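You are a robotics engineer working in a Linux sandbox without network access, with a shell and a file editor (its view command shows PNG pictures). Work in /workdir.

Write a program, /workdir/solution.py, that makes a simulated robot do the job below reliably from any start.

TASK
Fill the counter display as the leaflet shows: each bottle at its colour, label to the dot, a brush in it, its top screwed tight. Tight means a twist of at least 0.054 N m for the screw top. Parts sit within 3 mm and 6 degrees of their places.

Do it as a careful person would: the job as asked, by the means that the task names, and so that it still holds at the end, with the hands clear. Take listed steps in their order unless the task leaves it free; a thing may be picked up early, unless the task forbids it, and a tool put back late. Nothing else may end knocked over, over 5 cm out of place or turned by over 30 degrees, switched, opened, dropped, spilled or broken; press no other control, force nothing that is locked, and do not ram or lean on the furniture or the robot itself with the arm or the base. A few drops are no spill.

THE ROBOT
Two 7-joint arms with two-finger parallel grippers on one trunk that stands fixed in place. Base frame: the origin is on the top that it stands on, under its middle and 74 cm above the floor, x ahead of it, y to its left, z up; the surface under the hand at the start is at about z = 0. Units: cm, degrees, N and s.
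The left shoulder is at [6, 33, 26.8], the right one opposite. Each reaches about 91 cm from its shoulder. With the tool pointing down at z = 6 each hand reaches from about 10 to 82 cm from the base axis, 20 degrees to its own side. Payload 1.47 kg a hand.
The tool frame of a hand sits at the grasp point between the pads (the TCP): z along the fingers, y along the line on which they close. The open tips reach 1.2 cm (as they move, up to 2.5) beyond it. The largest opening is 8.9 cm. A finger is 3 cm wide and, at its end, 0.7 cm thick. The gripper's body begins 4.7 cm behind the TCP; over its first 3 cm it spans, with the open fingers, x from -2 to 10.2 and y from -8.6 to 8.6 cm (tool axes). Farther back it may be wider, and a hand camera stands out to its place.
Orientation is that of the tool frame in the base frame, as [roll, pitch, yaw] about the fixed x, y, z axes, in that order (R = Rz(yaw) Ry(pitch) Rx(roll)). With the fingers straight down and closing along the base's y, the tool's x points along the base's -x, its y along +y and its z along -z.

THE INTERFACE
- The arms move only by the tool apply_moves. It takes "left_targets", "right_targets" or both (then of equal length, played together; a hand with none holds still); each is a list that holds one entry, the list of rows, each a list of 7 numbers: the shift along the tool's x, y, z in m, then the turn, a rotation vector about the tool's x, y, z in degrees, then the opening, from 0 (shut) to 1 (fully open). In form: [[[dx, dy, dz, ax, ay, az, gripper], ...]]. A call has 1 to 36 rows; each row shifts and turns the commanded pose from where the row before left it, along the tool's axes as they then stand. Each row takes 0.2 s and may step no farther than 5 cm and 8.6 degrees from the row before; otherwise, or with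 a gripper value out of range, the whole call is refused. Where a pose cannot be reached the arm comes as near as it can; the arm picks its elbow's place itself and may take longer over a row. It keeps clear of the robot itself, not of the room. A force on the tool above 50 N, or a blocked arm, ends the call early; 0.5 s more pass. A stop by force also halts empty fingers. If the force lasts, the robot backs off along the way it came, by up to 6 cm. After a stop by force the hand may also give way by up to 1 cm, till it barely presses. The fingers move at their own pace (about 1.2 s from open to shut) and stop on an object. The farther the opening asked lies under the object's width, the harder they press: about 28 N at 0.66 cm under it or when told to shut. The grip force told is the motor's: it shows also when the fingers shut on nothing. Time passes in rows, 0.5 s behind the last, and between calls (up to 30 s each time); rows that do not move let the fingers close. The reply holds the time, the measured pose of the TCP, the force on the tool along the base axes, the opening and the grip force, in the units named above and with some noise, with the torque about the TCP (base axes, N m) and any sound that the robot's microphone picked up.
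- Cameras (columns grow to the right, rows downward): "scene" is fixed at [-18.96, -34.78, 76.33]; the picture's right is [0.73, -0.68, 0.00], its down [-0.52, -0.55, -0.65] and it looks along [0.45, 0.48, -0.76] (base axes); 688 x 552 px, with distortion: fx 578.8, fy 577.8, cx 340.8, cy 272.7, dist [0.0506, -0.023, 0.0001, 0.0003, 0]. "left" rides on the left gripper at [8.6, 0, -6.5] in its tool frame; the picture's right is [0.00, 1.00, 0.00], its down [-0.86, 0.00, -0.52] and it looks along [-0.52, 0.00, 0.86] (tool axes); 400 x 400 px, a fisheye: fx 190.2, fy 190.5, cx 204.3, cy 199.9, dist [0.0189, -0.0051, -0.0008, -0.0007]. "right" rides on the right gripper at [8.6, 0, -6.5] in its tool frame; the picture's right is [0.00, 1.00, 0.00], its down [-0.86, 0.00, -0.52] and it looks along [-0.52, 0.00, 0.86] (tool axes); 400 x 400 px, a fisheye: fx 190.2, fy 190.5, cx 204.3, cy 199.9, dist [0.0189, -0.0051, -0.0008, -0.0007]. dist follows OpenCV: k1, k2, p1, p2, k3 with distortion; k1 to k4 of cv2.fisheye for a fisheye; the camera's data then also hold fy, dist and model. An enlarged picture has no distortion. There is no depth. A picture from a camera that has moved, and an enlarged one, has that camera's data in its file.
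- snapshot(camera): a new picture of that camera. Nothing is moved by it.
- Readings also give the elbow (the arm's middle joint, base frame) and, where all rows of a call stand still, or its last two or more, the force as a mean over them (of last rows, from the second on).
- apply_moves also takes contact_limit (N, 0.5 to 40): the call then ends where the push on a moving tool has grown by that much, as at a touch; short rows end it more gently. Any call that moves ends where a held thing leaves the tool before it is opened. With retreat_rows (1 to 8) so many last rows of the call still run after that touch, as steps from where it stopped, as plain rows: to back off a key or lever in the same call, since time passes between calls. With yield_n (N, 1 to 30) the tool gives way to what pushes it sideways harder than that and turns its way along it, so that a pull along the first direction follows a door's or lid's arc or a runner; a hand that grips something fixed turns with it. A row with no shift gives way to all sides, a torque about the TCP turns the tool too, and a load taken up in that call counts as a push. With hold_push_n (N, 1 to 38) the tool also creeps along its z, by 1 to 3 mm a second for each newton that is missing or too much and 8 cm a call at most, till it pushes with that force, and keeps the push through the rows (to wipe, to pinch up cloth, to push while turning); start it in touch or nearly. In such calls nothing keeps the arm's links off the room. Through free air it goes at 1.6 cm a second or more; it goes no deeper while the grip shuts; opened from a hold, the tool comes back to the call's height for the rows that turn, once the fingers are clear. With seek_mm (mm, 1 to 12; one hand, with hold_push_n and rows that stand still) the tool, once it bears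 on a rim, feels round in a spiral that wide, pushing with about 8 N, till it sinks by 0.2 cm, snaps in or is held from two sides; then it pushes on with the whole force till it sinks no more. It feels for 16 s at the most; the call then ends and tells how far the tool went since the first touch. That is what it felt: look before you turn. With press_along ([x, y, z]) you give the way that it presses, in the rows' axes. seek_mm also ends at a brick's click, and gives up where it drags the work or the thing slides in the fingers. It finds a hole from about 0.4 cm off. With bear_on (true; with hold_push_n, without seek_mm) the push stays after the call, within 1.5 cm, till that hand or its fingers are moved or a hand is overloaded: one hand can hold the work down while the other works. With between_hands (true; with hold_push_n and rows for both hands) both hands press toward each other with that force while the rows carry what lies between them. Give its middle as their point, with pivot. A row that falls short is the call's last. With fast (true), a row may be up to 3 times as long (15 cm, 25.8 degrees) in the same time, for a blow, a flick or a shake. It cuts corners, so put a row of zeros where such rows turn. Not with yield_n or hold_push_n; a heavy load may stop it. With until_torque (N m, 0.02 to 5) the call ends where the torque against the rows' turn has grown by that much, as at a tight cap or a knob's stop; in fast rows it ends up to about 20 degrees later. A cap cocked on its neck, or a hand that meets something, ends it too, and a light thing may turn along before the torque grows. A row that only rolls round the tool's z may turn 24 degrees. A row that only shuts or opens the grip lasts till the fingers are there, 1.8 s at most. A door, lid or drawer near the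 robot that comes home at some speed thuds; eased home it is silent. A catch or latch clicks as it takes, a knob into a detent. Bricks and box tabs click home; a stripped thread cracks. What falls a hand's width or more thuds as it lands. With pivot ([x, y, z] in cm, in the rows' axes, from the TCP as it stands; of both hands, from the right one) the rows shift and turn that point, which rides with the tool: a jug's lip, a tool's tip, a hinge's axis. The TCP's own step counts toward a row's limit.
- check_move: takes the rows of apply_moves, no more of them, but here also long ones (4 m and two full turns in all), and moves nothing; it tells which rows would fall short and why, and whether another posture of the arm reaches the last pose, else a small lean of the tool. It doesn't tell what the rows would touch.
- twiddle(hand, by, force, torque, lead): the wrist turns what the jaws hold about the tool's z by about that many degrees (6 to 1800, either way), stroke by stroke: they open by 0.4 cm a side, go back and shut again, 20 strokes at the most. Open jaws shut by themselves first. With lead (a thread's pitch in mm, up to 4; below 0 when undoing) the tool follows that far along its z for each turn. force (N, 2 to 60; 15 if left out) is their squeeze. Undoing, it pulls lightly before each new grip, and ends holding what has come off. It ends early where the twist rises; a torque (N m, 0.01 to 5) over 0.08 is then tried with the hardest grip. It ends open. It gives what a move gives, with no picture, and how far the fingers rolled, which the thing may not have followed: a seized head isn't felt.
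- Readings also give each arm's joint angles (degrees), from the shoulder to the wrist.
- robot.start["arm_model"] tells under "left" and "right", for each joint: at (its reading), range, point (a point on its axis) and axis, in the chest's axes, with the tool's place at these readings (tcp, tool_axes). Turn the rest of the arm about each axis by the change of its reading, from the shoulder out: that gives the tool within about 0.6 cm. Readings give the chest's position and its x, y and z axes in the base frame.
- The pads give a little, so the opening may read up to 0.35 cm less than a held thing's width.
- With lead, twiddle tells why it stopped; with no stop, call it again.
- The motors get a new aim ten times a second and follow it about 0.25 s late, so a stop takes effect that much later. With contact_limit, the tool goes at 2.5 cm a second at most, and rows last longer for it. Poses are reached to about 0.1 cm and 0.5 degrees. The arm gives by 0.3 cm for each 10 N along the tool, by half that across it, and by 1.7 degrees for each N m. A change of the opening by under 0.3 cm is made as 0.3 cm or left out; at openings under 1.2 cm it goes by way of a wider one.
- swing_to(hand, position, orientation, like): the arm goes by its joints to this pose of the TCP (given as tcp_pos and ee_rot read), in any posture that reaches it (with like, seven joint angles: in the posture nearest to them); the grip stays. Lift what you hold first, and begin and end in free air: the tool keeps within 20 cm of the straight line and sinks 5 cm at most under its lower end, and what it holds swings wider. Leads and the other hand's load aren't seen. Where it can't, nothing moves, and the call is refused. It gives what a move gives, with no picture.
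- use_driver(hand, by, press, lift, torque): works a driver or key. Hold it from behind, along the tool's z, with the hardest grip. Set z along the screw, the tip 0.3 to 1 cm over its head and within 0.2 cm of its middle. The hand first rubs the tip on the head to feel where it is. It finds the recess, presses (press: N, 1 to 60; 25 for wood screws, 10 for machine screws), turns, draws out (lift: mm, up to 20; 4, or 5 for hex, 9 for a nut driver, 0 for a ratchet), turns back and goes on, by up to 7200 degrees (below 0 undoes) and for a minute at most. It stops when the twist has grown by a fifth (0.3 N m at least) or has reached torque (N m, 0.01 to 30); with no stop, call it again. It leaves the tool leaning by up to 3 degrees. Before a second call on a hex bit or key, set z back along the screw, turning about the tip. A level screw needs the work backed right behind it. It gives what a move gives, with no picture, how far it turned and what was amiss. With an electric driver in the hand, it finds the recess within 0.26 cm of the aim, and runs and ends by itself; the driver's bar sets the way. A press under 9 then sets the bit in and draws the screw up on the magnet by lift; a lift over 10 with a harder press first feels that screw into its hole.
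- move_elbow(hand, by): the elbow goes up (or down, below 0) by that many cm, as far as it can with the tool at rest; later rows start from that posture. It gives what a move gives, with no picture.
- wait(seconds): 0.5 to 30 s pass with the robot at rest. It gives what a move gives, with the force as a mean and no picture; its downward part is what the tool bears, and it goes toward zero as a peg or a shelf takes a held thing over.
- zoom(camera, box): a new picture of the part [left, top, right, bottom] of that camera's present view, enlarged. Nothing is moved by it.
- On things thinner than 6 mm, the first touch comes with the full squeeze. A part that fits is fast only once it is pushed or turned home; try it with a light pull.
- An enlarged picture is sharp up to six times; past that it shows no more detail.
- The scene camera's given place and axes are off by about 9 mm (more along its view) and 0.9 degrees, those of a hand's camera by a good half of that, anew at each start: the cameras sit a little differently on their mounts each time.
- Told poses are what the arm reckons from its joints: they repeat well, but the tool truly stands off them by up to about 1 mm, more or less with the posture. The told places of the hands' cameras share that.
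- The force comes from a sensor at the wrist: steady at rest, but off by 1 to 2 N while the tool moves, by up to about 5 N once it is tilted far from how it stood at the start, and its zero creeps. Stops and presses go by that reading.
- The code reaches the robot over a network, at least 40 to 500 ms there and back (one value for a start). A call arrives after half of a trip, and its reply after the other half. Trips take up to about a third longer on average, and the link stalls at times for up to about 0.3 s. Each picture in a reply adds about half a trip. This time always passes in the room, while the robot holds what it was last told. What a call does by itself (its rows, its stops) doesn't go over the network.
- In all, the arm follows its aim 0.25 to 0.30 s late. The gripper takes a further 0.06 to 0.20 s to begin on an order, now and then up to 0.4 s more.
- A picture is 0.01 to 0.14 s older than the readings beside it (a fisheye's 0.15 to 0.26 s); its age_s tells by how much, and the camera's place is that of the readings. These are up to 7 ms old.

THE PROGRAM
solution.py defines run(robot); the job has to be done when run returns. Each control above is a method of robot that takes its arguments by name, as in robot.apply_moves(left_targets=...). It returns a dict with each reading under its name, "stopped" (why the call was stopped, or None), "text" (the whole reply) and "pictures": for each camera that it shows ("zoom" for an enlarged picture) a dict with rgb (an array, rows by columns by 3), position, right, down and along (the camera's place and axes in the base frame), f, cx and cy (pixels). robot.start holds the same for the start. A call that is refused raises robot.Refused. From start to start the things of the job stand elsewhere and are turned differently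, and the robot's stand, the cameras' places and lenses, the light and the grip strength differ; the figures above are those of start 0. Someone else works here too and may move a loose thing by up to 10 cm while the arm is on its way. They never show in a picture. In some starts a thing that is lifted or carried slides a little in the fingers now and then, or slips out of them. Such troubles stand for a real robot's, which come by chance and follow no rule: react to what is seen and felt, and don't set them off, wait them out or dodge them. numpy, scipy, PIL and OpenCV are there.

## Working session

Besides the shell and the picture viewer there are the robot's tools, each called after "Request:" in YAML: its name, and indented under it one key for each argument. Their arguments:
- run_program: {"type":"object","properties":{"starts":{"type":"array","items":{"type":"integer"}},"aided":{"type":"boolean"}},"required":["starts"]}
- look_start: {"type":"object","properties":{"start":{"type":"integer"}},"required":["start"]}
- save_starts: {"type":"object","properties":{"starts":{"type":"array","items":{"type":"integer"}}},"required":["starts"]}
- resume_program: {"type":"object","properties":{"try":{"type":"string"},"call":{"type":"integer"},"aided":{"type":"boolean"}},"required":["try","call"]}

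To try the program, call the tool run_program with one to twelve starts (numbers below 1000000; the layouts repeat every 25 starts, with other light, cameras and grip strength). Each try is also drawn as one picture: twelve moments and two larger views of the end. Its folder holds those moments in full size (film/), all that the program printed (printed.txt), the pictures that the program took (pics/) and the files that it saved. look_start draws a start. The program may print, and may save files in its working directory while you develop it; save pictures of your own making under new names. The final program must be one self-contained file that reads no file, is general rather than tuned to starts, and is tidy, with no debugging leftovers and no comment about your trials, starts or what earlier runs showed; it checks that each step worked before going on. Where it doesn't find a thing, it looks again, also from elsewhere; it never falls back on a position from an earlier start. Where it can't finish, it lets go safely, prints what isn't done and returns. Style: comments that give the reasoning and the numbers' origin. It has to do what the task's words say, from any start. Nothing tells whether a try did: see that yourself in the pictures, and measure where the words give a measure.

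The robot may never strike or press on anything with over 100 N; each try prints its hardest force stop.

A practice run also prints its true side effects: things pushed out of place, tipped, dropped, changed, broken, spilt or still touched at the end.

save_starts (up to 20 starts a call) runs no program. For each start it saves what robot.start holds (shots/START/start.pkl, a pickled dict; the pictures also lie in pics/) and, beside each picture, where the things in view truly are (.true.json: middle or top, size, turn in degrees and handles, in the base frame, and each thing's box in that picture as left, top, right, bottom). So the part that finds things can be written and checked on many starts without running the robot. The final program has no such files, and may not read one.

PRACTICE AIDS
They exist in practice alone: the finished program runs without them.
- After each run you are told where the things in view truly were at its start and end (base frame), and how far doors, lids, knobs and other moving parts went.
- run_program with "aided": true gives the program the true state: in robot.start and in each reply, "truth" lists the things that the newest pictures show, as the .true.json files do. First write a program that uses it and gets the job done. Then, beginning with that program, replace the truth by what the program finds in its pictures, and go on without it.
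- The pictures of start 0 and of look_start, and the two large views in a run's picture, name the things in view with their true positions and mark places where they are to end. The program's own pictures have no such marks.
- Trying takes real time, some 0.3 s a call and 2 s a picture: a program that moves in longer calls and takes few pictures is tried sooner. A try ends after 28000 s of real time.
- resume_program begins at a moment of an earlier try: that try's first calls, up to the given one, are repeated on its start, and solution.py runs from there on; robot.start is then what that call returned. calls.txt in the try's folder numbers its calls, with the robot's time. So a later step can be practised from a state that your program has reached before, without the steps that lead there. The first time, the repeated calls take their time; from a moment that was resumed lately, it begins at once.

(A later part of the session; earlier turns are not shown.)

```bash
cd /workdir; cat src/50_room.py
```

```text
# ======================================================================================
# The room, and ways through it
# ======================================================================================

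# The robot's own fixed parts: the post with its plate, pole and head, and for each arm
# a flange, a column and the plugs behind it.
POLE = Pose((0, 0, 11), rot("y", -16.7))
FIXTURES = [(Pose((0, 0, 2)), (10, 10, 4), 5), (Pose((0, 0, 6)), (8, 8, 5), 4),
            (Pose((-2, 0, 9.3)), (18, 5.6, 3.6), 0), (POLE @ Pose((0, 0, 35)), (3.4, 3.4, 72), 1.7),
            (Pose((-20, 0, 81)), (16, 16, 12), 0)]
for _y in (-33, 33):
    FIXTURES += [(Pose((6, _y, 0.5)), (12.7, 12.7, 1.0), 6.35),
                 (Pose((6, _y, 8)), (9.4, 9.4, 16), 4.7), (Pose((-1, _y, 3)), (7, 5, 4), 1)]

# The balls (x, y, z, radius) round the post and the columns that the robot won't enter.
GUARDED = vec((0, 0, 3.4, 4.6), (0, 0, 8.2, 2.7),
              *[(*POLE.at((0, 0, z)), 1.4) for z in range(0, 60, 3)],
              *[(6 + x, y, z, radius) for y in (-33, 33) for x, z, radius
                in ((1.6, 6.4, 6.5), (-2.5, 6.4, 6.6), (1.6, 14.2, 5.3), (-0.8, 13.3, 6.2))])

# The air to leave round each part. The links get most: the robot picks its elbow's place.
FINGER_AIR, BODY_AIR, LINK_AIR, WALL_AIR = 0.1, 0.5, 2.0, 1.5
# The guards are known to about SURE_AIR; where nothing else goes, the robot is asked for less.
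ROBOT_AIR, SURE_AIR = -0.4, 0.6
TRAVEL_AIR = 1.5    # added on the way from one place to another
SWING_AIR = 1.5     # a swing strays from the planned way, as the robot picks its own posture
HIGHEST_THING = 12.0
# Away from its work a hand stays over the height of a bottle, as one may have been moved.
TRAVEL_FLOOR = 5.2
# The leaflet's stand and two wooden risers stand along the far side of the table.
FURNITURE_FROM, FURNITURE_HEIGHT, RISER_HEIGHT = 40.0, 28.0, 12.0
FAR_SIDE, NEAR_SIDE = 66.0, -38.0   # a wall stands behind them; the robot's back is unseen


class Furniture:
    """All the space on the far side that no picture has seen through.

    A line of sight is free as far as the table, a known thing or the top of a riser.
    """

    def __init__(self):
        self.corner = vec(FURNITURE_FROM - 12, -110, 0.5)
        self.cells = self.corner + grid(*map(np.arange, (62, 221, FURNITURE_HEIGHT + 12)))
        self.unseen = ((self.cells[..., 0] >= FURNITURE_FROM)
                       & (self.cells[..., 2] < FURNITURE_HEIGHT))
        self.carve([], [])

    def carve(self, pictures, things):
        for picture in pictures:
            camera = picture.camera
            depth = cv2.erode(picture.bare, np.ones((2, 2))) * 1000
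            for pose, size, _ in (box for thing in things for box in thing.boxes()):
                if pose.p[0] > FURNITURE_FROM - 15:
                    behind = np.float32(norm(pose.p - camera.p) + max(size) / 2 + 1)
                    depth = np.maximum(depth, behind * picture.cover(pose, vec(*size) + 1.4))
            cells = self.cells[self.unseen]
            hidden = picture.sample(cv2.erode(depth, np.ones((2, 2))), cells) < norm(cells - camera.p)
            over_wood = (cells[:, 2] > RISER_HEIGHT + 1) & (picture.sample(picture.wood, cells) > 0.9)
            self.unseen[self.unseen] = hidden & ~over_wood
        # Small clouds in the air are only where the hands stood in the way of each view.
        parts, _ = ndimage.label(ndimage.binary_opening(self.unseen, np.ones((2, 2, 1))))
        filled = (parts > 0) & (np.bincount(parts.ravel())[parts] > 1000)
        self.field = ndimage.distance_transform_edt(~filled) - 0.8

    def distance(self, points):
        cells = np.moveaxis(points - self.corner, -1, 0)
        return ndimage.map_coordinates(self.field, cells, order=1, mode="nearest")


class Room:
    """What is known to be in the hands' way."""

    def __init__(self, hands):
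        self.hands, self.things = hands, []
        # Nothing is assumed about the room beyond the part of the top that was seen.
        self.sides = [-52.0, 52.0]
        self.furniture = Furniture()

    def all(self, kind):
        return [thing for thing in self.things if thing.kind == kind]

    def shift(self, thing, pose):
        """Note a thing's new pose; what sits in it goes along."""
        for rider in self.things:
            if rider.base is thing:
                rider.pose = pose @ thing.pose.inverse() @ rider.pose
        thing.pose = pose

    def ground(self, point):
        """The place under a point: on the table, or on the top of a block."""
        for block in self.things:
            pose, size, _ = block.boxes()[0]
            if block.kind in BLOCKS and within(pose.local(point), 0, vec(*size[:2]) / 2):
                return vec(point[0], point[1], size[2])
        return point * (1, 1, 0)

    def other(self, hand):
        return next(other for other in self.hands if other is not hand)

    def parking(self, hand, work):
        """A posture out of the other hand's way: the arm stands up over its base.

        The shoulder is broad, so it turns its narrow side to work that is close by.
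        """
        to_work = hand.arm.mirror @ (work - hand.arm.shoulder)
        posture = vec(0, -25, 0, 55, 0, 35, 0)
        parked = np.abs(hand.posture - posture)[1:].max() < 20
        posture[0] = hand.posture[0] if parked else np.clip(hand.posture[0], -90, 90)
        if norm(to_work[:2]) < 28:
            narrow = np.clip(heading(to_work), -170, 170)
            if not parked or abs(narrow - posture[0]) > 12:
                posture[0] = narrow
        return hand.posture if parked and posture[0] == hand.posture[0] else posture

    def distance(self, points, solids, floor):
        """From points to a floor, the walls, the furniture and the given solids."""
        x, y, z = np.moveaxis(points, -1, 0)
        d = np.min([y - self.sides[0], self.sides[1] - y, x - NEAR_SIDE, FAR_SIDE - x], axis=0)
        d = np.min([d - WALL_AIR, z - floor, self.furniture.distance(points)], axis=0)
        if not self.things:     # before the table is mapped, things may stand anywhere
            d = np.minimum(d, z - HIGHEST_THING)
        low = z < HIGHEST_THING + 10
        if solids is not None and low.any():
            d[low] = np.minimum(d[low], solids.distance(points[low]))
        return d


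class Obstacles:
    """The room as one arm meets it, with the other arm in a given posture."""

    fixtures = Solids(FIXTURES)

    def __init__(self, room, hand, other_posture, skip=()):
        self.room, self.hand, self.arm = room, hand, hand.arm
        self.floor, self.robot_air = 0.0, ROBOT_AIR
        boxes = [box for thing in room.things if thing not in skip and thing is not hand.load
                 for box in thing.boxes()]
        self.solids = Solids(boxes) if boxes else None
        other = room.other(hand)
        tcp, R, links = other.arm.forward(other_posture[None])
        balls = hand_balls(FULL_OPENING)[FINGER_BALLS // 2 - 5:]
        self.other = np.vstack([np.c_[links[0], BALLS[:, 3] + GUARD],
                                np.c_[Pose(tcp[0], R[0]).at(balls[:, :3]), balls[:, 3] + 2.0]])
        self.guarded = np.vstack([GUARDED, self.other])

    def widened(self, robot_air, floor=0.0):
        wider = copy.copy(self)
        wider.floor, wider.robot_air = floor, robot_air
        return wider

    def for_swings(self, more_air=0.0):
        return self.widened(SWING_AIR + more_air, TRAVEL_FLOOR)

    @staticmethod
    def between(points, radii, others, other_radii):
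        square = (np.sum(points ** 2, axis=-1)[..., None] - 2 * points @ others.swapaxes(-1, -2)
                  + np.sum(others ** 2, axis=-1)[..., None, :])
        return (np.sqrt(np.abs(square)) - radii[:, None] - other_radii).min(axis=(-1, -2))

    def airs_of(self, points, radii, guards, air):
        """For each set of balls, the spare air in the room and toward the robot's guards."""
        room = np.minimum(self.room.distance(points, self.solids, self.floor) - air,
                          self.fixtures.distance(points) - np.minimum(air, BODY_AIR))
        return ((room - radii).min(axis=-1),
                self.between(points, radii + guards, self.guarded[:, :3], self.guarded[:, 3]))

    def hand_airs(self, tcp, R, balls):
        points = tcp[:, None] + balls[:, :3] @ R.swapaxes(1, 2)
        air = np.full(len(balls), BODY_AIR)
        air[:FINGER_BALLS] = FINGER_AIR
        return (*self.airs_of(points, balls[:, 3], balls[:, 4], air), points)

    def arm_airs(self, q, balls):
        tcp, R, links = self.arm.forward(q)
        *airs, points = self.hand_airs(tcp, R, balls)
        moving, thick = BALL_LINK >= 3, BALLS[:, 3] + GUARD
        room, robot = np.minimum(
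            airs, self.airs_of(links[:, moving], BALLS[moving, 3], GUARD, LINK_AIR))
        robot = np.minimum(robot, self.between(links[:, ~moving], thick[~moving],
                                               self.other[:, :3], self.other[:, 3]))
        ends = [(points, balls[:, 3] + balls[:, 4], 4),
                (links[:, BALL_LINK == 6], thick[BALL_LINK == 6], 3),
                (links[:, BALL_LINK == 5], thick[BALL_LINK == 5], 1)]
        for middles, radii, last_link in ends:
            inner = BALL_LINK <= last_link
            robot = np.minimum(robot, self.between(middles, radii, links[:, inner], thick[inner]))
        return room, robot

    def arm_spare(self, q, balls):
        """The spare air in each posture; below zero, something is too close."""
        room, robot = self.arm_airs(q, balls)
        return np.minimum(room, 2 * (robot - self.robot_air))

    def sees(self, posture, camera, target):
        """Whether the line of sight passes everything, this arm included."""
        line = np.linspace(target + UP * 0.5, camera, 40)[:-8]
        width = np.full(len(line), 0.4)
        links = self.arm.forward(posture[None])[2][0]
        blocks = [self.fixtures.distance(line).min() - 0.4,
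                  self.between(line, width, self.other[:, :3], self.other[:, 3] - GUARD),
                  self.between(line, width, links, BALLS[:, 3])]
        if self.solids is not None:
            blocks.append(self.solids.distance(line).min() - 0.4)
        return min(blocks) > 0

    def dots_in_sight(self, display, tool, balls):
        """How many of the display's dots the hand's camera would see well from a pose."""
        camera = Pose(tool.at(CAMERA_PLACE), tool.R @ CAMERA_AXES)
        dots = display.at(DOTS)
        ways = unit(dots - camera.p)
        dots = dots[(ways @ camera.R[:, 2] > 0.62) & (ways[:, 2] < -0.5)]
        if not len(dots):
            return 0
        ends = dots[:, None] + circle(DOT_RADIUS + 0.15, 0.1, 6)
        lines = np.linspace(ends, camera.p, 40, axis=2)[:, :, 1:-7].reshape(len(dots), -1, 3)
        past_hand = self.between(lines, np.full(lines.shape[1], 0.1), tool.at(balls[:, :3]),
                                 balls[:, 3])
        return int(np.sum((past_hand > 0) & (self.solids.distance(lines).min(axis=1) > 0)))

    def way_out(self, posture, balls, more_air=0.0):
        """The nearest posture, in a straight line from this one, that has room for a swing."""
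        wider = self.for_swings(more_air)
        if wider.arm_spare(posture[None], balls)[0] >= 0:
            return posture
        start = self.arm.pose(posture)
        least = min(0.0, self.arm_spare(posture[None], balls)[0] - 0.05)
        ways = vec(UP, *[unit(level(yaw) + UP * rise)
                         for rise in (1, 0) for yaw in range(0, 360, 30)])
        q = np.tile(posture, (len(ways), 1))
        for distance in range(2, 21, 2):
            reached = self.arm.follow(q, Pose(start.p + distance * ways, start.R))
            fine = (self.arm.slack(reached) > 1) & (np.abs(reached - q).max(axis=1) < 20)
            q, ways = reached[fine], ways[fine]
            fine = self.arm_spare(q, balls) >= least if len(q) else []
            q, ways = q[fine], ways[fine]
            if not len(q):
                return None
            spare = wider.arm_spare(q, balls)
            if spare.max() >= 0:
                return q[spare.argmax()]
        return None

    def postures(self, poses, balls, count=1):
        """The best postures that lead straight through the poses, as (cost, first, last)."""
        path = along_path(poses, 3.0, 20.0)
        room, robot, _ = self.hand_airs(np.array([pose.p for pose in path]),
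                                        np.array([pose.R for pose in path]), balls)
        if room.min() < 0 or robot.min() < ROBOT_AIR:
            return []
        first = self.arm.inverse(poses[0])
        first = first[self.arm.slack(first) > 3]
        # An upright elbow (third and fifth joint near zero) keeps the arm over the things
        # and clear of the post; a straight wrist or arm makes the joints race, and a wrist
        # that is bent backward has a long way back.
        cost = (np.abs(first[:, [2, 4]]).sum(axis=1) / 120 + np.abs(first[:, 0]) / 400
                + np.maximum(np.abs(first[:, 2]) - 55, 0) / 40
                + np.abs(first - self.hand.posture).max(axis=1) / 500
                + np.clip(25 - first[:, 5], 0, 25) / 10
                + np.maximum(50 - first[:, 3], 0) / 10)
        for failed in self.hand.failed_postures:
            distance, turned = self.arm.pose(failed).gap(poses[0])
            cost += (5 * np.maximum(1 - np.abs(first - failed).max(axis=1) / 40, 0)
                     + 2 * (distance < HOVER + 1 and turned < 10))
        alive, q = np.arange(len(first)), first
        least = np.tile(vec(1.5, SWING_AIR + 0.5), (len(first), 1))
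        for pose in path:
            if not len(alive):
                return []
            reached = self.arm.follow(q, pose)
            fine = (self.arm.slack(reached) > 2) & (np.abs(reached - q).max(axis=1) < 30)
            alive, q = alive[fine], reached[fine]
            if len(alive):
                least[alive] = np.minimum(least[alive], np.transpose(self.arm_airs(q, balls)))
                cost[alive] += np.maximum(10 - self.arm.slack(q), 0) / (10 * len(path))
                fine = np.all(least[alive] >= (0, ROBOT_AIR), axis=1)
                alive, q = alive[fine], q[fine]
        cost = (cost[alive] + (vec(1.5, SWING_AIR + 0.5) - least[alive]) @ (0.8, 1.0)
                + 3 * np.maximum(SURE_AIR - least[alive, 1], 0))
        best = ((cost[i], first[alive[i]], q[i]) for i in np.argsort(cost)[:count + 1])
        return list(itertools.islice((ends for ends in best if all(
            self.way_out(end, balls) is not None for end in ends[1:len(poses) + 1])), count))

    def free_roll(self, posture, way):
        """How many degrees the tool can turn about a top, one way (1) or the other (-1)."""
        start, q = self.arm.pose(posture), [posture]
        for angle in range(15, 346, 15):
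            pose = Pose(start.p, rot("z", -way * angle) @ start.R)
            reached = self.arm.follow(q[-1][None], pose)[0]
            if self.arm.slack(reached) < 1.5 or np.abs(reached - q[-1]).max() > 25:
                break
            q.append(reached)
        balls = hand_balls(TOP_WIDTH + LET_GO["top"])
        spare = self.widened(SURE_AIR).arm_spare(np.array(q), balls)
        return 15 * (np.argmin(np.append(spare >= min(0, spare[0] - 0.05), False)) - 1)

    def route(self, goal, balls, keep_up, seed):
        """Postures that lead from the present one to the goal by straight joint moves.

        keep_up is a direction in the tool frame that has to stay about upright.
        """
        start = self.hand.posture
        ends = np.array([start, goal])
        end_places, end_axes, _ = self.arm.forward(ends)
        end_spares = self.arm_spare(ends, balls) - 0.1
        # The wrist can't change over to its other side (the sixth joint's sign) without a lean.
        lean = 0.9 if start[5] * goal[5] > 0 and seed < 2 else 0.35
        if keep_up is not None:
            lean = min(lean, (end_axes @ keep_up)[:, 2].min() - 0.05)

        def is_free(a, b):
            q = np.linspace(a, b, int(np.abs(b - a)[:6].max() / 2 + abs(b - a)[6] / 6) + 3)
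            tcp, R, _ = self.arm.forward(q)
            if keep_up is not None and (R @ keep_up)[:, 2].min() < lean:
                return False
            # Near either end the way can't be roomier than that end itself.
            gain = 0.1 + 0.1 * np.maximum(-end_spares, 0)
            need = (end_spares + gain * norm(tcp[:, None] - end_places)).min(axis=1)
            need = np.minimum(need, TRAVEL_AIR if seed < 2 else 0.3)
            return all((self.arm_spare(q[part], balls) >= need[part]).all()
                       for part in (np.s_[::5], np.s_[:]))

        def raised(q, by):
            pose = self.arm.pose(q).shifted(by)
            if keep_up is not None and lean > 0.5:
                now = pose.R @ keep_up
                pose.R = turn(np.degrees(np.cross(now, UP))) @ pose.R
            return self.arm.follow(q[None], pose, 8)[0]

        if is_free(start, goal):
            return [goal]
        # Two trees grow from the ends: first just upward, then by turns from a twig and toward
        # a place between the ends, ever more at random.
        random = np.random.default_rng(seed)
        trees = [[[start]], [[goal]]]
        for attempt in range(1200):
            smaller = min(trees, key=len)
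            if attempt < 8:
                via = raised(ends[attempt % 2], UP * (5, 10, 16, 24)[attempt // 2])
            elif attempt % 2 and attempt > 60:
                twig = smaller[random.integers(len(smaller))][-1]
                via = raised(twig + random.normal(0, 15, 7), random.normal(2 * UP, 3))
            else:
                spread = min(attempt / 2, 50)
                via = start + random.uniform(-0.1, 1.1) * (goal - start)
                via = raised(via + random.normal(0, spread, 7), UP * random.uniform(0, 15))
            if self.arm.slack(via) < 3 or self.arm_spare(via[None], balls)[0] < 0:
                continue
            links = [next((branch for branch in sorted(tree, key=lambda b: (
                len(b) * 15 + norm(b[-1] - via)))[:3] if is_free(branch[-1], via)), None)
                for tree in trees]
            if all(links):
                way = links[0] + [via] + links[1][::-1]
                for i in range(len(way) - 2, 0, -1):
                    if is_free(way[i - 1], way[i + 1]):
                        del way[i]
                return way[1:]
            for tree, branch in zip(trees, links):
                if branch:
                    tree.append(branch + [via])
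        return None


def ranked(options, solve, usual=0.5):
    """Solutions in the order of their whole cost, solving no more options than needed.

    options are (cost, option); solve(option) gives None or (further cost, solution). An
    option that is still unsolved is taken to have the usual further cost.
    """
    solved = []
    for index, (cost, option) in enumerate(sorted(options, key=lambda pair: pair[0])[:1500]):
        while solved and solved[0][0] < cost + usual:
            yield heapq.heappop(solved)[2]
        answer = solve(option)
        if answer is not None:
            heapq.heappush(solved, (cost + answer[0], index, answer[1]))
    yield from (solution for _, _, solution in sorted(solved))


class Mover:
    """Takes a hand to a posture, after the other arm has got out of the way."""

    def __init__(self, room):
        self.room, self.working = room, None

    def obstacles(self, hand, work=None, skip=()):
        """With the other arm as it stands, or as it will be parked for work at this place."""
        other = self.room.other(hand)
        posture = other.posture if work is None else self.room.parking(other, work)
        return Obstacles(self.room, hand, posture, skip)

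    @staticmethod
    def balls(hand):
        balls = hand_balls(hand.asked if hand.load is None else hand.opening)
        return balls if hand.load is None else with_load(balls, hand.load.kind, hand.hold)

    def travel(self, hand, goal, pose=None):
        """Swing to a posture; out of a cramped place and into one, go in a straight line."""
        obstacles, balls = self.obstacles(hand), self.balls(hand)
        pose = pose or hand.arm.pose(goal)
        is_open_bottle = hand.load is not None and hand.load.kind == "bottle"
        for attempt in range(4):
            more_air = (0.0, 1.5, 0.0, 3.0)[attempt]
            out, entry = (obstacles.way_out(q, balls, more_air) for q in (hand.posture, goal))
            if out is not None and np.any(out != hand.posture):
                by = hand.arm.pose(out).p - hand.arm.pose(hand.posture).p
                hand.move(hand.aim.shifted(by), rest=0)
            way = obstacles.for_swings(more_air).route(
                goal if entry is None else entry, balls,
                hand.hold.R[:, 2] if is_open_bottle else None, attempt)
            try:
                for posture in self.short_swings(hand, way or []):
                    self.swing(hand, posture, pose if np.all(posture == goal) else None)
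            except Refusal:
                continue
            if way is not None:
                if np.any(way[-1] != goal):
                    hand.move(pose, rest=0)
                return
        hand.failed_postures.append(goal)
        raise Trouble(f"there is no free way for the {hand.side} arm")

    def swing(self, hand, posture, pose, halvings=2):
        """What the robot refuses in one swing, it often does in two."""
        try:
            hand.swing(posture, pose)
        except Refusal:
            if not halvings or np.abs(posture - hand.posture).max() < 10:
                raise
            self.swing(hand, (hand.posture + posture) / 2, None, halvings - 1)
            self.swing(hand, posture, pose, halvings - 1)
        if np.abs(posture - hand.posture).max() > 35:
            dbg("OTHER POSTURE", posture, hand.posture)  # DBG
            raise Refusal("the robot chose another posture, from which the way isn't checked")

    @staticmethod
    def short_swings(hand, way):
        """The way in swings so short that the robot takes them instead of finding its own."""
        for a, b in zip([hand.posture] + way, way):
            for count in itertools.count(1):
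                q = np.linspace(a, b, 4 * count + 1)
                tcp = hand.arm.forward(q)[0]
                bulge = tcp[2::4] - (tcp[:-1:4] + tcp[4::4]) / 2
                if norm(bulge).max() < 8 and bulge[:, 2].min() > -2:
                    break
            yield from (*q[4:-1:4], b)

    def park(self, hand, work):
        posture = self.room.parking(hand, work)
        if np.abs(posture - hand.posture).max() < 1:
            return None
        q = np.linspace(np.append(hand.posture[0], posture[1:]), posture, 12)
        if self.obstacles(hand).for_swings().arm_spare(q, self.balls(hand)).min() >= 0:
            with contextlib.suppress(Trouble):
                return self.travel(hand, posture)
        self.stand_back(self.room.other(hand))
        return self.travel(hand, posture)

    def stand_back(self, hand):
        """Take a hand to its own side, so that the other shoulder has room to turn."""
        obstacles = self.obstacles(hand)
        for yaw in (0, 45, -45, 90, -90, 180):
            pose = Pose((32, 0.6 * hand.arm.shoulder[1], 26), rot("z", yaw) @ hand.aim.R)
            for _, posture, _ in obstacles.postures([pose], self.balls(hand)):
                return self.travel(hand, posture, pose)
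        return None

    def go(self, hand, posture, pose, work):
        self.park(self.room.other(hand), work)
        self.working = hand
        self.travel(hand, posture, pose)

    def cost_of(self, hand):
        """Changing hands takes time."""
        return 0.0 if hand is self.working else 0.8
```

```bash
cd /workdir; cp solution.py /workdir/dev/final_043.py; cat src/60_display.py src/65_map.py src/66_close.py
```

```text
# ======================================================================================
# Finding the display, and learning from its dots how the cameras sit
# ======================================================================================

def search_display(picture, near, reach, yaws):
    """The display's rough pose: a dark slab with a row of bright dots along one side."""
    points = patch(near, reach + 20, 0.3, DISPLAY_TOP)
    bright = np.minimum(np.exp(picture.logs.max(axis=2) - picture.table[1]), 1.0)
    pixels = picture.project(points)
    bright = np.where(picture.inside(pixels), picture.read(bright, pixels), 0.5)
    bare = picture.read(picture.bare, pixels)
    kernel = patch((0, 0), 20, 0.3, 0)

    def scores(yaw):
        local = kernel @ rot("z", yaw)
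        slab = within(local, (0, 3.3), (15.7, 4.7))
        round_it = within(local, (0, 3.3), (18, 7)) & ~within(local, (0, 3.3), (16.5, 5.5))
        to_dot = np.hypot(local[..., 0] % 5 - 2.5, local[..., 1])
        between = slab & (np.abs(local[..., 1]) < 1.4) & (to_dot > 1.3)
        dots = slab & (to_dot < DOT_RADIUS) & (np.abs(local[..., 0]) < 15)
        # Bare table inside the slab counts heavily: the dots alone also fit a pitch further on.
        return (correlate(bright, contrast(dots, between))
                + correlate(bare, 0.5 * round_it / round_it.sum() - 1.5 * slab / slab.sum()))

    score, pose = best_place(points, scores, yaws, near, reach)
    return pose if score > 0.5 else None


def measure_dots(picture, display, reach):
    """The middles of the dots that are wholly in view, by their white rings."""
    radius = norm(patch((0, 0), 1.25, 0.05, 0))
    weights = contrast((radius > 0.7) & (radius < DOT_RADIUS), (radius > 1.0) & (radius < 1.25))
    found = {}
    for k, guess in enumerate(display.at(DOTS)):
        if not picture.inside(picture.project(guess), 5):
            continue
        points = patch(guess, reach + 1.3, 0.05, DISPLAY_TOP)
        score = correlate(picture.sample(picture.white, points), weights)
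        _, rough = best_place(points, lambda _: score, [0], guess, reach)
        dot, fitting, growth = fit_outline([(picture, picture.white)],
                                           circle(DOT_RADIUS, DISPLAY_TOP, 48), rough, 2,
                                           (0.25, 0.12, 0.06))
        if fitting > 0.85 and abs(growth) < 0.1:
            found[k] = dot.raised(DISPLAY_TOP).p
    return found


def display_from_dots(dots, display):
    """The pose that puts the dots where they were seen; few dots change the yaw little."""
    model, seen = DOTS[list(dots)], np.array(list(dots.values()))
    along = (model - model.mean(axis=0))[:, 0] @ (seen - seen.mean(axis=0))
    yaw = heading(along + 30 * display.R[:, 0])
    return upright((seen - model @ rot("z", yaw).T).mean(axis=0) * (1, 1, 0), yaw)


def calibrate(mount, sightings, display):
    """Set the camera's mount so that the dots stand still from view to view.

    sightings are a picture, a dot's number and the pixel at which that dot is seen. Gives
    the display's pose and the miss that is left, in cm.
    """
    def misses(x):
        mount.place, mount.twist = CAMERA_PLACE + x[:3], x[3:6]
        dots = upright((x[6], x[7], 0), x[8]).at(DOTS)
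        out = [(picture.project(dots[k]) - pixel) / picture.focal
               * picture.camera.local(dots[k])[2] for picture, k, pixel in sightings]
        return np.concatenate(out + [0.01 * x[:6]])    # the told mount is a weak hint

    fit = least_squares(misses, [0] * 6 + [*display.p[:2], display.yaw], loss="soft_l1",
                        f_scale=0.05, x_scale=1.0, diff_step=None)
    left = np.sqrt(np.mean(misses(fit.x)[:-6] ** 2))
    return upright((fit.x[6], fit.x[7], 0), fit.x[8]), float(left)


# ======================================================================================
# A map of the table from many whole pictures
# ======================================================================================

class TableMap:
    """Where something stands: a place that looks bare from a few sides is empty."""

    PITCH = 0.33

    def __init__(self, pictures, xs=(-12, 56), ys=(-95, 95)):
        self.points = grid(np.arange(*xs, self.PITCH), np.arange(*ys, self.PITCH), [0])[:, :, 0]
        # Lying tops show at the lower level, and white bottles best at the upper one.
        self.sharp, self.low = self.level(pictures, 1.0)
        _, self.high = self.level(pictures, 2.4)

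    def level(self, pictures, z):
        """The least that any view shows, and the mean of the three tenths that show least."""
        views = np.full((len(pictures) + 1,) + self.points.shape[:2], np.nan, np.float32)
        for view, picture in zip(views, pictures):
            v = picture.camera.local(self.points + UP * z)
            seen = (v[..., 2] > 0.52 * norm(v)) & (norm(v) < 62)
            view[seen] = picture.read(picture.apart, picture.pixels(v[seen]))
        count = np.maximum(np.isfinite(views).sum(axis=0) * 3 // 10, 1)
        sums = np.cumsum(np.sort(np.nan_to_num(views, nan=1.0), axis=0), axis=0)
        return sums[0], np.take_along_axis(sums, count[None] - 1, axis=0)[0] / count

    def explained(self, things, margin):
        """The cells that belong to the robot or to one of these things."""
        solids = Solids(FIXTURES + [box for thing in things for box in thing.boxes()])
        return np.array([np.minimum(solids.distance(row + UP), solids.distance(row + 3 * UP))
                         for row in self.points]) < margin

    def find_block(self, kind, things, near=None, reach=None):
        """The pose of the rack or of the card's rest, by its footprint; or None."""
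        half = vec(*SHAPES[kind][0][1][:2]) / 2
        # Less one, so that the space beyond the map counts as filled.
        unexplained = np.minimum(1.5 * self.sharp, 1) * ~self.explained(things, 0.6) - 1
        kernel = patch((0, 0), half[0] + 3.5, self.PITCH, 0)

        def scores(yaw):
            local = kernel @ rot("z", yaw)
            rim = within(local, 0, half + 1.7) & ~within(local, 0, half + 0.3)
            return correlate(unexplained, contrast(within(local, 0, half), rim))

        score, pose = best_place(self.points, scores, range(-180, 0, 2), near, reach)
        dbg("block", kind, score, pose.p, pose.yaw)  # DBG
        return pose if score > 0.62 else None

    def spots(self, things):
        """Scores and places of small things that aren't among these, the likeliest first."""
        there = np.maximum(self.low, self.high) * ~self.explained(things, 0.7)
        radius = norm(patch((0, 0), 3.4, self.PITCH, 0))
        score = correlate(there - 1, contrast(radius < 0.95, (radius > 2.4) & (radius < 3.4)))
        # The table's edges and the furniture are no small things.
        disc = np.uint8(radius < 3.4)
        broad = cv2.morphologyEx(np.uint8(there > 0.5), cv2.MORPH_OPEN, disc, borderValue=1)
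        score *= 1 - 0.7 * cv2.dilate(broad, np.ones((9, 9)))
        peaks = (score == ndimage.maximum_filter(score, 9)) & (score > 0.12)
        return sorted(zip(score[peaks], self.points[peaks]), key=lambda spot: -spot[0])


# ======================================================================================
# Small things in enlarged pictures: what they are, where, and which way round
# ======================================================================================

def cylinder(radius, bottom, top):
    return np.vstack([circle(radius, bottom), circle(radius, top)])


# The convex part of each thing that stands out (of a bottle, the polish in its glass),
# and the faint parts that tell its ends apart.
CORES = {"bottle": box_corners((2.44, 2.44, 3.06)) + (0, 0, 1.83),
         "top": cylinder(TOP_WIDTH / 2, 0, TOP_LENGTH),
         "brush": cylinder(HEAD_WIDTH / 2, BRUSH_LENGTH - 1, BRUSH_LENGTH),
         "card": box_corners((CARD_LENGTH, CARD_THICKNESS, 9.8)) + (0, 0, 6.1)}
STEMS = {"bottle": cylinder(0.65, 3.7, BOTTLE_HEIGHT), "brush": cylinder(0.17, 0, 4.2)}

# How a thing can rest with its core over the origin, and the yaws that look different.
LYING = {"bottle": Pose((-1.83, 0, BOTTLE_WIDTH / 2), rot("y", 90)),
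         "top": Pose((-TOP_LENGTH / 2, 0, TOP_WIDTH / 2), rot("y", 90)),
         "brush": Pose((-4.7, 0, 0.15), rot("y", 84))}
ON_EDGE = Pose((-1.83, 0, BOTTLE_DIAGONAL / 2), rot("y", 90) @ rot("z", 45))
STANCES = [("bottle", Pose(), range(0, 90, 10)), ("bottle", LYING["bottle"], range(0, 360, 10)),
           ("bottle", ON_EDGE, range(0, 360, 10)), ("brush", LYING["brush"], range(0, 360, 6)),
           ("top", Pose(), [0]), ("top", LYING["top"], range(0, 180, 10))]


class View:
    """An enlarged picture, with what is known of the room taken out of it."""

    def __init__(self, picture, things):
        self.picture = picture
        self.foreign = picture.tinted.copy()    # 1 on what is neither the table nor a block
        known = np.zeros(self.foreign.shape, bool)
        for thing in things:
            for pose, size, _ in thing.boxes():
                if thing.kind in BLOCKS:
                    self.take_out(pose, vec(*size), thing.kind != "display")
                else:
                    known |= picture.cover(pose, size)
            for dot in DOTS if thing.kind == "display" else ():
                known |= picture.cover(thing.pose @ Pose(dot), vec(2, 2, 0) * DOT_RADIUS)
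        self.unknown = np.where(known, np.float32(0.3), self.foreign)

    def take_out(self, pose, size, is_wooden):
        """Each face has a light of its own. The rack's holes and the display are dark."""
        picture, eye = self.picture, pose.local(self.picture.camera.p)
        bright = picture.logs.max(axis=2)
        for axis in np.eye(3)[np.abs(eye) > size / 2]:
            face = pose @ Pose(np.sign(eye) * axis * size / 2)
            inner, outer = (picture.cover(face, size * (1 - axis) + more) for more in (0, 1))
            if inner.any():
                excess = bright - np.median(bright[inner])
                other = (picture.unlike(np.median(picture.tint[inner], axis=0)) * (excess > -0.7)
                         if is_wooden else np.clip(2 * excess - 0.8, 0, 1))
                self.foreign[outer] = np.minimum(self.foreign, other)[outer]


def upper_face(thing):
    heights = thing.pose.at(CORES[thing.kind])[:, 2]
    return CORES[thing.kind][heights > heights.mean() - 0.3]


def far_edges(picture, points, normals):
    """The edges of an upper face, but for those under which the thing's side is seen."""
    downward = picture.project(points - UP) - picture.project(points)
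    pixels_to_cm = picture.focal[0] / picture.camera.local(points)[:, 2]
    return np.sum(downward * normals, axis=1) < 0.15 * pixels_to_cm


def match_shape(views, thing, part, turns, reach):
    """The score and pose, near a thing's own, at which a part of it fits the views best."""
    pitch, half = 0.1, 60
    middle = thing.pose.at(part.mean(axis=0))
    points = patch(middle, reach + 6, pitch, middle[2])
    shown = [np.where(view.picture.inside(view.picture.project(points)),
                      view.picture.sample(view.unknown, points), 0.3) for view in views]
    stem = [STEMS[thing.kind]] if thing.kind in STEMS and thing.base is None else []
    stance = thing.pose.shifted(-middle * (1, 1, 0))

    def shadow(parts, pose, eye):
        mask = np.zeros((2 * half + 1,) * 2, np.float32)
        for corners in parts:
            rays = pose.at(corners) - eye
            on_plane = eye + rays * (middle[2] - eye[2]) / rays[:, 2:]
            cells = (on_plane - middle)[:, 1::-1] / pitch + half
            cv2.fillConvexPoly(mask, cv2.convexHull(np.int32(cells * 8)), 1, shift=3)
        return mask

    def scores(yaw):
        pose, total = upright(middle * (1, 1, 0), yaw) @ stance, 0.0
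        for view, image in zip(views, shown):
            plain = shadow([part] + stem, pose, view.picture.camera.p)
            whole = shadow([CORES[thing.kind]] + stem, pose, view.picture.camera.p)
            rim = cv2.dilate(whole, np.ones((3, 3)), iterations=4) - whole
            total = total + correlate(image, contrast(plain + whole, rim)) / len(views)
        return total

    score, place = best_place(points, scores, turns, middle, reach)
    return score, place @ stance


def locate(views, thing, turns=(-10, 0, 10), reach=1.0):
    """How well a small thing fits near its supposed pose, from 0 to 1, and its pose there.

    Upright sides mirror the ground: a bottle's always, the others' in some light.
    """
    is_bottle = thing.kind == "bottle"
    is_round = not is_bottle and abs(thing.pose.R[2, 2]) > 0.9
    whole, upper, found = CORES[thing.kind], upper_face(thing), []
    for part in [upper] if is_bottle else [whole, upper] if is_round else [whole]:
        score, pose = match_shape(views, thing, part, [0] if is_round else turns, reach)
        pose, fitting, growth = fit_outline([(view.picture, view.foreign) for view in views], part,
                                            pose, 2 if is_round else 3,
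                                            counts=far_edges if is_bottle else None)
        found.append(((score + fitting * (abs(growth) < 0.12)) / 2, pose))
    return max(found, key=lambda pair: pair[0])


def locate_card(picture, card):
    """The card is found by its wooden rest, as its own white may stand against the leaflet."""
    def beside_card(picture, points, _):
        corners = picture.project(card.pose.at(CORES["card"]))
        hull = cv2.convexHull(np.float32(corners))
        return vec(*[cv2.pointPolygonTest(hull, pixel, True) < -8
                     for pixel in picture.project(points).tolist()]) > 0

    warm = np.clip((picture.tint[..., 1] - picture.table[0][1] - 0.15) / 0.35, 0, 1)
    middle, size, _ = SHAPES["rest"][0]
    pose, fitting, _ = fit_outline([(picture, np.float32(warm))], box_corners(size) + middle,
                                   card.base.pose, 3, (1.0, 0.6, 0.3, 0.2, 0.12), beside_card)
    return fitting, pose @ card.base.pose.inverse() @ card.pose


def is_toppled(thing):
    return thing.kind != "top" and not thing.pose.is_upright


def recognise(views, near, reach):
    """How well the likeliest small thing about a place on the ground fits, and that thing."""
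    found = []
    for kind, stance, yaws in STANCES:
        score, pose = locate(views, Thing(kind, stance.shifted(near)), yaws, reach)
        found.append((score, Thing(kind, pose)))
    dbg("recognise", near, np.array([score for score, _ in found]))  # DBG
    # From above, a standing bottle looks much like a lying one, which is far less likely.
    return max(found, key=lambda pair: pair[0] - 0.08 * is_toppled(pair[1]))


def inked(picture, face):
    """How much fine dark print a face bears: 1 or more on a label, under 0.4 on glass."""
    steps = np.linspace(-0.78, 0.78, 48)
    bright = picture.sample(picture.logs, face.at(grid(steps, steps, [0])[:, :, 0])).mean(axis=2)
    lines = cv2.morphologyEx(cv2.blur(bright, (1, 5)), cv2.MORPH_BLACKHAT, np.ones((1, 17)))
    return float(lines.mean()) / 0.06


def hollow(picture, face):
    """How much darker a bore is than its rim: 1 or more at a top's open end."""
    bore, rim = (picture.sample(picture.logs, face.at(circle(radius, 0))).mean(axis=1)
                 for radius in (0.45, 0.78))
    return float(np.median(rim - bore)) / 0.22


END_FOR_END = Pose((0, 0, TOP_LENGTH), rot("y", 180))

# The turns that leave a thing's shape as it is, the face (z outward) that tells them apart,
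# and the measure of what marks that face.
MARKS = {"bottle": ([upright((0, 0, 0), 90 * k) for k in range(4)],
                    Pose((0, -BOTTLE_WIDTH / 2, 2.15), rot("x", 90)), inked),
         "top": ([Pose(), END_FOR_END], Pose((0, 0, 0), rot("x", 180)), hollow)}


def faces(thing):
    turns, face, _ = MARKS[thing.kind]
    return [thing.pose @ turned @ face for turned in turns]


def read_marks(view, thing):
    """Note what a view shows of a thing's faces. Tells if that turned the thing's frame."""
    if thing.kind not in MARKS:
        return False
    turns, _, measure = MARKS[thing.kind]
    # A top's rim is so narrow that its place has to be taken from this very picture.
    seen = Thing("top", locate([view], thing)[1]) if thing.kind == "top" else thing
    for k, face in enumerate(faces(seen)):
        if unit(view.picture.camera.p - face.p) @ face.R[:, 2] > 0.33:
            thing.marks[k] = np.fmax(thing.marks[k], measure(view.picture, face))
    best = int(np.nan_to_num(thing.marks, nan=0.5).argmax())
    thing.pose, thing.marks = thing.pose @ turns[best], np.roll(thing.marks, -best)
    return best != 0


def colour_at(picture, points):
    """A colour as its way from grey, at most 1 long and free of the picture's own cast."""
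    tint = np.median(picture.sample(picture.tint, points), axis=0) - picture.table[0] + TABLE_TINT
    away = (tint - GREY_TINT) * (1.15, 1.0)
    return away / (norm(away) + 0.3)


def polish_colour(picture, bottle):
    if not bottle.pose.is_upright:  # near its foot, where no label covers the polish
        return colour_at(picture, bottle.pose.at((0, 0, 0.75)) + circle(0.25, 1.2))
    upper = bottle.pose.at(upper_face(bottle))
    return colour_at(picture, upper.mean(axis=0) + circle(0.98, 0))
```

```bash
cd /workdir; cat src/70_eyes.py
```

```text
# ======================================================================================
# Looking: where to hold a camera, and what its pictures add to the room
# ======================================================================================

SIGHT_LINES = [UP] + [level(yaw) * np.cos(np.radians(rise)) + UP * np.sin(np.radians(rise))
                      for rise in (72, 55, 40) for yaw in range(0, 360, 20)]
# Bottles and tops fit by 0.75 or more, a riser's leg by 0.65 at most. A brush's bristles
# hardly show, but nothing else fits its shape by more than 0.5.
GOOD_FIT = {"bottle": 0.69, "top": 0.69, "brush": 0.55}


def from_above(line):
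    return np.degrees(np.arccos(min(line[2], 1.0))) / 12


def sight_of(thing):
    """The middle and the radius of a picture in which a thing can be measured."""
    if thing.kind == "card":
        return thing.base.middle, 10
    return thing.pose.at(CORES[thing.kind].mean(axis=0)), 4


class Eyes:
    def __init__(self, room, mover):
        self.room, self.mover = room, mover
        self.forget()

    def forget(self):
        self.survey = []    # whole pictures of the table as it stands now
        self.dot_colours = [[] for _ in DOTS]

    def take_up(self, options, target, skip=(), sight=True):
        """Bring a hand to the best of (cost, (hand, pose)) that sees the target."""
        skip = [*skip, *(thing for thing in self.room.things
                         if Solids(thing.boxes()).distance(target) < 1)]
        obstacles = {hand: self.mover.obstacles(hand, target) for hand in self.room.hands}
        screens = {hand: self.mover.obstacles(hand, target, skip) for hand in self.room.hands}

        def solve(option):
            hand, pose = option
            if pose.p[2] - 2.5 < TRAVEL_FLOOR + 1:
                return None
            for cost, posture, _ in obstacles[hand].postures([pose], self.mover.balls(hand), 2):
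                if not sight or screens[hand].sees(posture, pose.at(hand.mount.place), target):
                    return cost, (hand, posture, pose)
            return None

        options = [(cost + self.mover.cost_of(option[0]), option) for cost, option in options]
        for hand, posture, pose in itertools.islice(ranked(options, solve), 3):
            try:
                self.mover.go(hand, posture, pose, target)
                hand.move(pose, rest=0)
                return hand
            except Trouble as trouble:
                dbg("view failed", trouble)  # DBG
                continue
        return None

    def look_from(self, cameras, target, skip=(), hands=None, sight=True):
        """Hold a camera at the best of (cost, place), with the target clear of the fingers."""
        options = []
        costs, places = vec(*[cost for cost, _ in cameras]), vec(*[p for _, p in cameras])
        for hand in hands or self.room.hands:
            if norm((target - hand.arm.shoulder)[:2]) > 85:
                continue
            for yaw, tilt in itertools.product(range(0, 360, 30), (10, -15, 35)):
                R = tool_down(yaw, tilt)
                right, down, along = ((target - places) @ R @ CAMERA_AXES).T
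                sideways, upward = np.degrees(np.arctan2([right, -down], along))
                # The fingertips come into view 7 degrees under the picture's middle, and
                # the fisheye grows blurred toward its edge.
                cost = costs + (abs(tilt - 10) + np.hypot(sideways, upward)) / 80
                options += [(cost[i], (hand, Pose(places[i] - R @ hand.mount.place, R)))
                            for i in np.flatnonzero((np.abs(sideways) < 30) & (upward > 4)
                                                    & (upward < 38))]
        return self.take_up(options, target, skip, sight)

    def close_up(self, target, radius, cost_of_line, skip=()):
        """An enlarged picture, along the best line of sight that a camera can take up."""
        cameras = [(cost_of_line(line) + more, target + (15 + radius + 8 * more) * line)
                   for line in SIGHT_LINES for more in (0, 1) if cost_of_line(line) < 5]
        hand = cameras and self.look_from(cameras, target, skip)
        return hand.zoom(target, radius) if hand else None

    def overview(self, x, y, height=38.0, hands=None):
        """Add a whole picture from about this place, looking down."""
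        cameras = [(norm(vec(*shift)) / 6, vec(x, y, height) + shift)
                   for shift in itertools.product((0, 6), (-6, 0, 6), (0, 6))]
        hand = self.look_from(cameras, vec(x, y, 0), hands=hands, sight=False)
        return hand and self.add(hand.snapshot())

    def add(self, picture):
        self.survey.append(picture)
        # The walls can't stand nearer than the table reaches.
        points = grid(np.arange(5, 45, 2), np.arange(-120, 121), [0])[:, :, 0]
        seen = points[0, picture.sample(picture.bare, points).mean(axis=0) > 0.25, 1]
        self.room.sides = [min([self.room.sides[0], *seen + 1]),
                           max([self.room.sides[1], *seen - 1])]
        return picture

    def find_display(self, before=None):
        """The display's pose, from anywhere on the table or from near where it was before."""
        y0 = 0 if before is None else before.p[1]
        yaws = range(0, 360, 4) if before is None else before.yaw + np.arange(-60, 61, 3)
        for x, y in ((30, 0), (30, 25), (30, -25), (15, 15), (15, -15), (40, 0)):
            picture = self.overview(x, y0 + y)
            pose = picture and search_display(picture, vec(22, y0 + y, 0), 32, yaws)
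            if pose is not None and before is None:
                return pose
            if pose is not None:
                picture = self.close_up(pose.at((0, 0, DISPLAY_TOP)), 15,
                                        lambda line: from_above(line) / 2 + 2 * line @ pose.R[:, 1],
                                        self.room.things)
                dots = measure_dots(picture, pose, 1.5) if picture else {}
                if len(dots) > 3 and self.are_right(picture, dots):
                    return display_from_dots(dots, pose)
        raise Trouble("the display is not to be seen")

    def are_right(self, picture, dots):
        """A display that was moved by a whole pitch shows other colours at the same places."""
        return all(norm(colour_at(picture, dot + circle(0.4, 0))
                        - np.median(self.dot_colours[k], axis=0)) < 0.4 for k, dot in dots.items())

    def learn_camera(self, hand, display):
        """Fit a camera's mount to the dots.

        Turning the hand shows where the camera sits beside the tool's axis, two heights
        show how far back, and going along the row shows how it is turned.
        """
        sightings = []
        for along, height, turned in ((-4, 15, -135), (4, 15, -45), (-4, 15, 45), (4, 15, 135),
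                                      (-17, 28, 120), (17, 28, 60), (0, 28, -60)):
            middle = display.at((along, 1.5, 0))
            outward = heading(display.p - hand.arm.shoulder)
            options = [(distance / 2 + abs(more) / 10,
                        (hand, Pose(middle + distance * level(outward + way) + UP * height,
                                    tool_down(outward + turned + more))))
                       for distance in (0, 4, 8, 12) for way in (0, -60, 60, 180)
                       for more in (0, -20, 20) if distance or not way]
            if self.take_up(options, display.at((0, 0, DISPLAY_TOP)), sight=False) is None:
                continue
            whole = self.add(hand.snapshot())
            rough = search_display(whole, display.p, 2.5, display.yaw + np.arange(-8, 9, 4))
            picture = hand.zoom(display.at((0, 0, DISPLAY_TOP)), 15)
            if rough is None or picture is None:
                continue
            for k, dot in measure_dots(picture, rough, 1.5).items():
                sightings.append((picture, k, picture.project(dot)))
                self.dot_colours[k].append(colour_at(picture, dot + circle(0.4, 0)))
        if (len({picture for picture, _, _ in sightings}) < 4
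                or len({k for _, k, _ in sightings}) < len(DOTS)):
            raise Trouble(f"the {hand.side} camera saw too few dots")
        display, miss = calibrate(hand.mount, sightings, display)
        dbg("mount", hand.side, hand.mount.place, hand.mount.twist, display.p, display.yaw, len(sightings), round(miss, 3))  # DBG
        if miss > 0.06:
            raise Trouble(f"the {hand.side} camera's views of the dots don't agree")
        return display

    def view(self, picture, thing=None):
        """A picture with all that is known taken out of it, but for one thing."""
        return picture and View(picture, [other for other in self.room.things if other is not thing])

    def examine(self, spot, reach):
        """The unknown small thing within some reach of a spot, or None."""
        spot = self.room.ground(spot)
        target, radius = spot + UP * 1.7, reach + 3
        views = [self.view(self.close_up(target, radius, from_above))]
        if views[0] is None:
            return None
        score, thing = recognise(views, spot, reach)
        first = unit(views[0].picture.camera.p - spot)
        if score > 0.45 and (score < 0.75 or first[2] < 0.85 or is_toppled(thing)):
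            second = self.close_up(target, radius,
                                   lambda line: from_above(line) / 2 + 4 * (line @ first > 0.9))
            views += [self.view(second)] if second else []
            score, thing = recognise(views, spot, reach)
        if score < GOOD_FIT[thing.kind] or self.room.ground(thing.middle)[2] != spot[2]:
            return None
        if thing.kind == "bottle":
            thing.colour = polish_colour(views[0].picture, thing)
        for view in views:
            read_marks(view, thing)
        return thing

    def confirm(self, view, thing):
        """Measure a thing again where it is supposed to be."""
        if view is None:
            raise Missing(thing, thing.middle)
        steepness = unit(view.picture.camera.p - thing.middle)[2]
        if thing.kind == "card":
            score, pose = locate_card(view.picture, thing)
        elif thing.kind == "bottle":
            score, pose = locate([view], thing, [0], 0.2)
        else:
            score, pose = locate([view], thing)
        dbg("confirm", thing.kind, score, pose.p - thing.pose.p, pose.gap(thing.pose)[1], steepness)  # DBG
        # Seen from low down, a thing stands against more than the table.
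        if score < (0.55 if steepness > 0.65 else 0.35):
            if thing.has_stayed:
                thing.has_stayed = False
                return
            raise Missing(thing, thing.middle)
        if thing.kind == "bottle":
            # Unless the view is steep, the neck hides the edge that tells how far off it is.
            pose = thing.pose.toward(pose, float(np.clip((steepness - 0.82) / 0.12, 0, 1)))
        elif steepness < 0.65 and thing.kind != "card":
            pose = thing.pose.toward(pose, 0.5)
        thing.pose = pose

    def is_in_seat(self, thing):
        """Look from above whether a brush is in its hole, or the card's rest in its place."""
        picture = self.close_up(*sight_of(thing), from_above)
        thing.has_stayed = False
        try:
            self.confirm(self.view(picture, thing), thing)
        except Missing:
            return False
        return True

    def study(self, thing):
        """Look at a thing until its label or its open end is known."""
        for _ in range(3):
            if thing.is_oriented:
                return
            normals = vec(*[face.R[:, 2] for face in faces(thing)])[np.isnan(thing.marks)]

            def cost_of_line(line):
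                facing = normals @ line
                return 5.5 - 3.5 * np.sum(np.minimum(facing[facing > 0.42], 0.6))

            picture = self.close_up(thing.middle, 4.5, cost_of_line)
            if picture is None:
                return
            read_marks(self.view(picture, thing), thing)
            dbg("marks", thing.kind, thing.marks)  # DBG

    def measure_display(self, hand, near):
        """Set the display's pose from the dots that a hand sees about a place in it."""
        display = self.room.all("display")[0]
        dots = {}
        for x, radius in ((near[0], 9), (0.6 * near[0], 15)):
            picture = hand.zoom(display.pose.at((x, 0.5, DISPLAY_TOP)), radius)
            more = measure_dots(picture, display.pose, 0.8) if picture else {}
            if not self.are_right(picture, more):
                raise Missing(display, display.middle)
            dots.update(more)
            if len(dots) >= 2:
                break
        if not dots:
            hand.failed_postures.append(hand.posture)
            raise Missing(display, display.middle)
        pose = display_from_dots(dots, display.pose)
        dbg("dots", list(dots), pose.local(display.pose.at(near)) - near, wrap(pose.yaw - display.pose.yaw))  # DBG
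        self.room.shift(display, pose)
```

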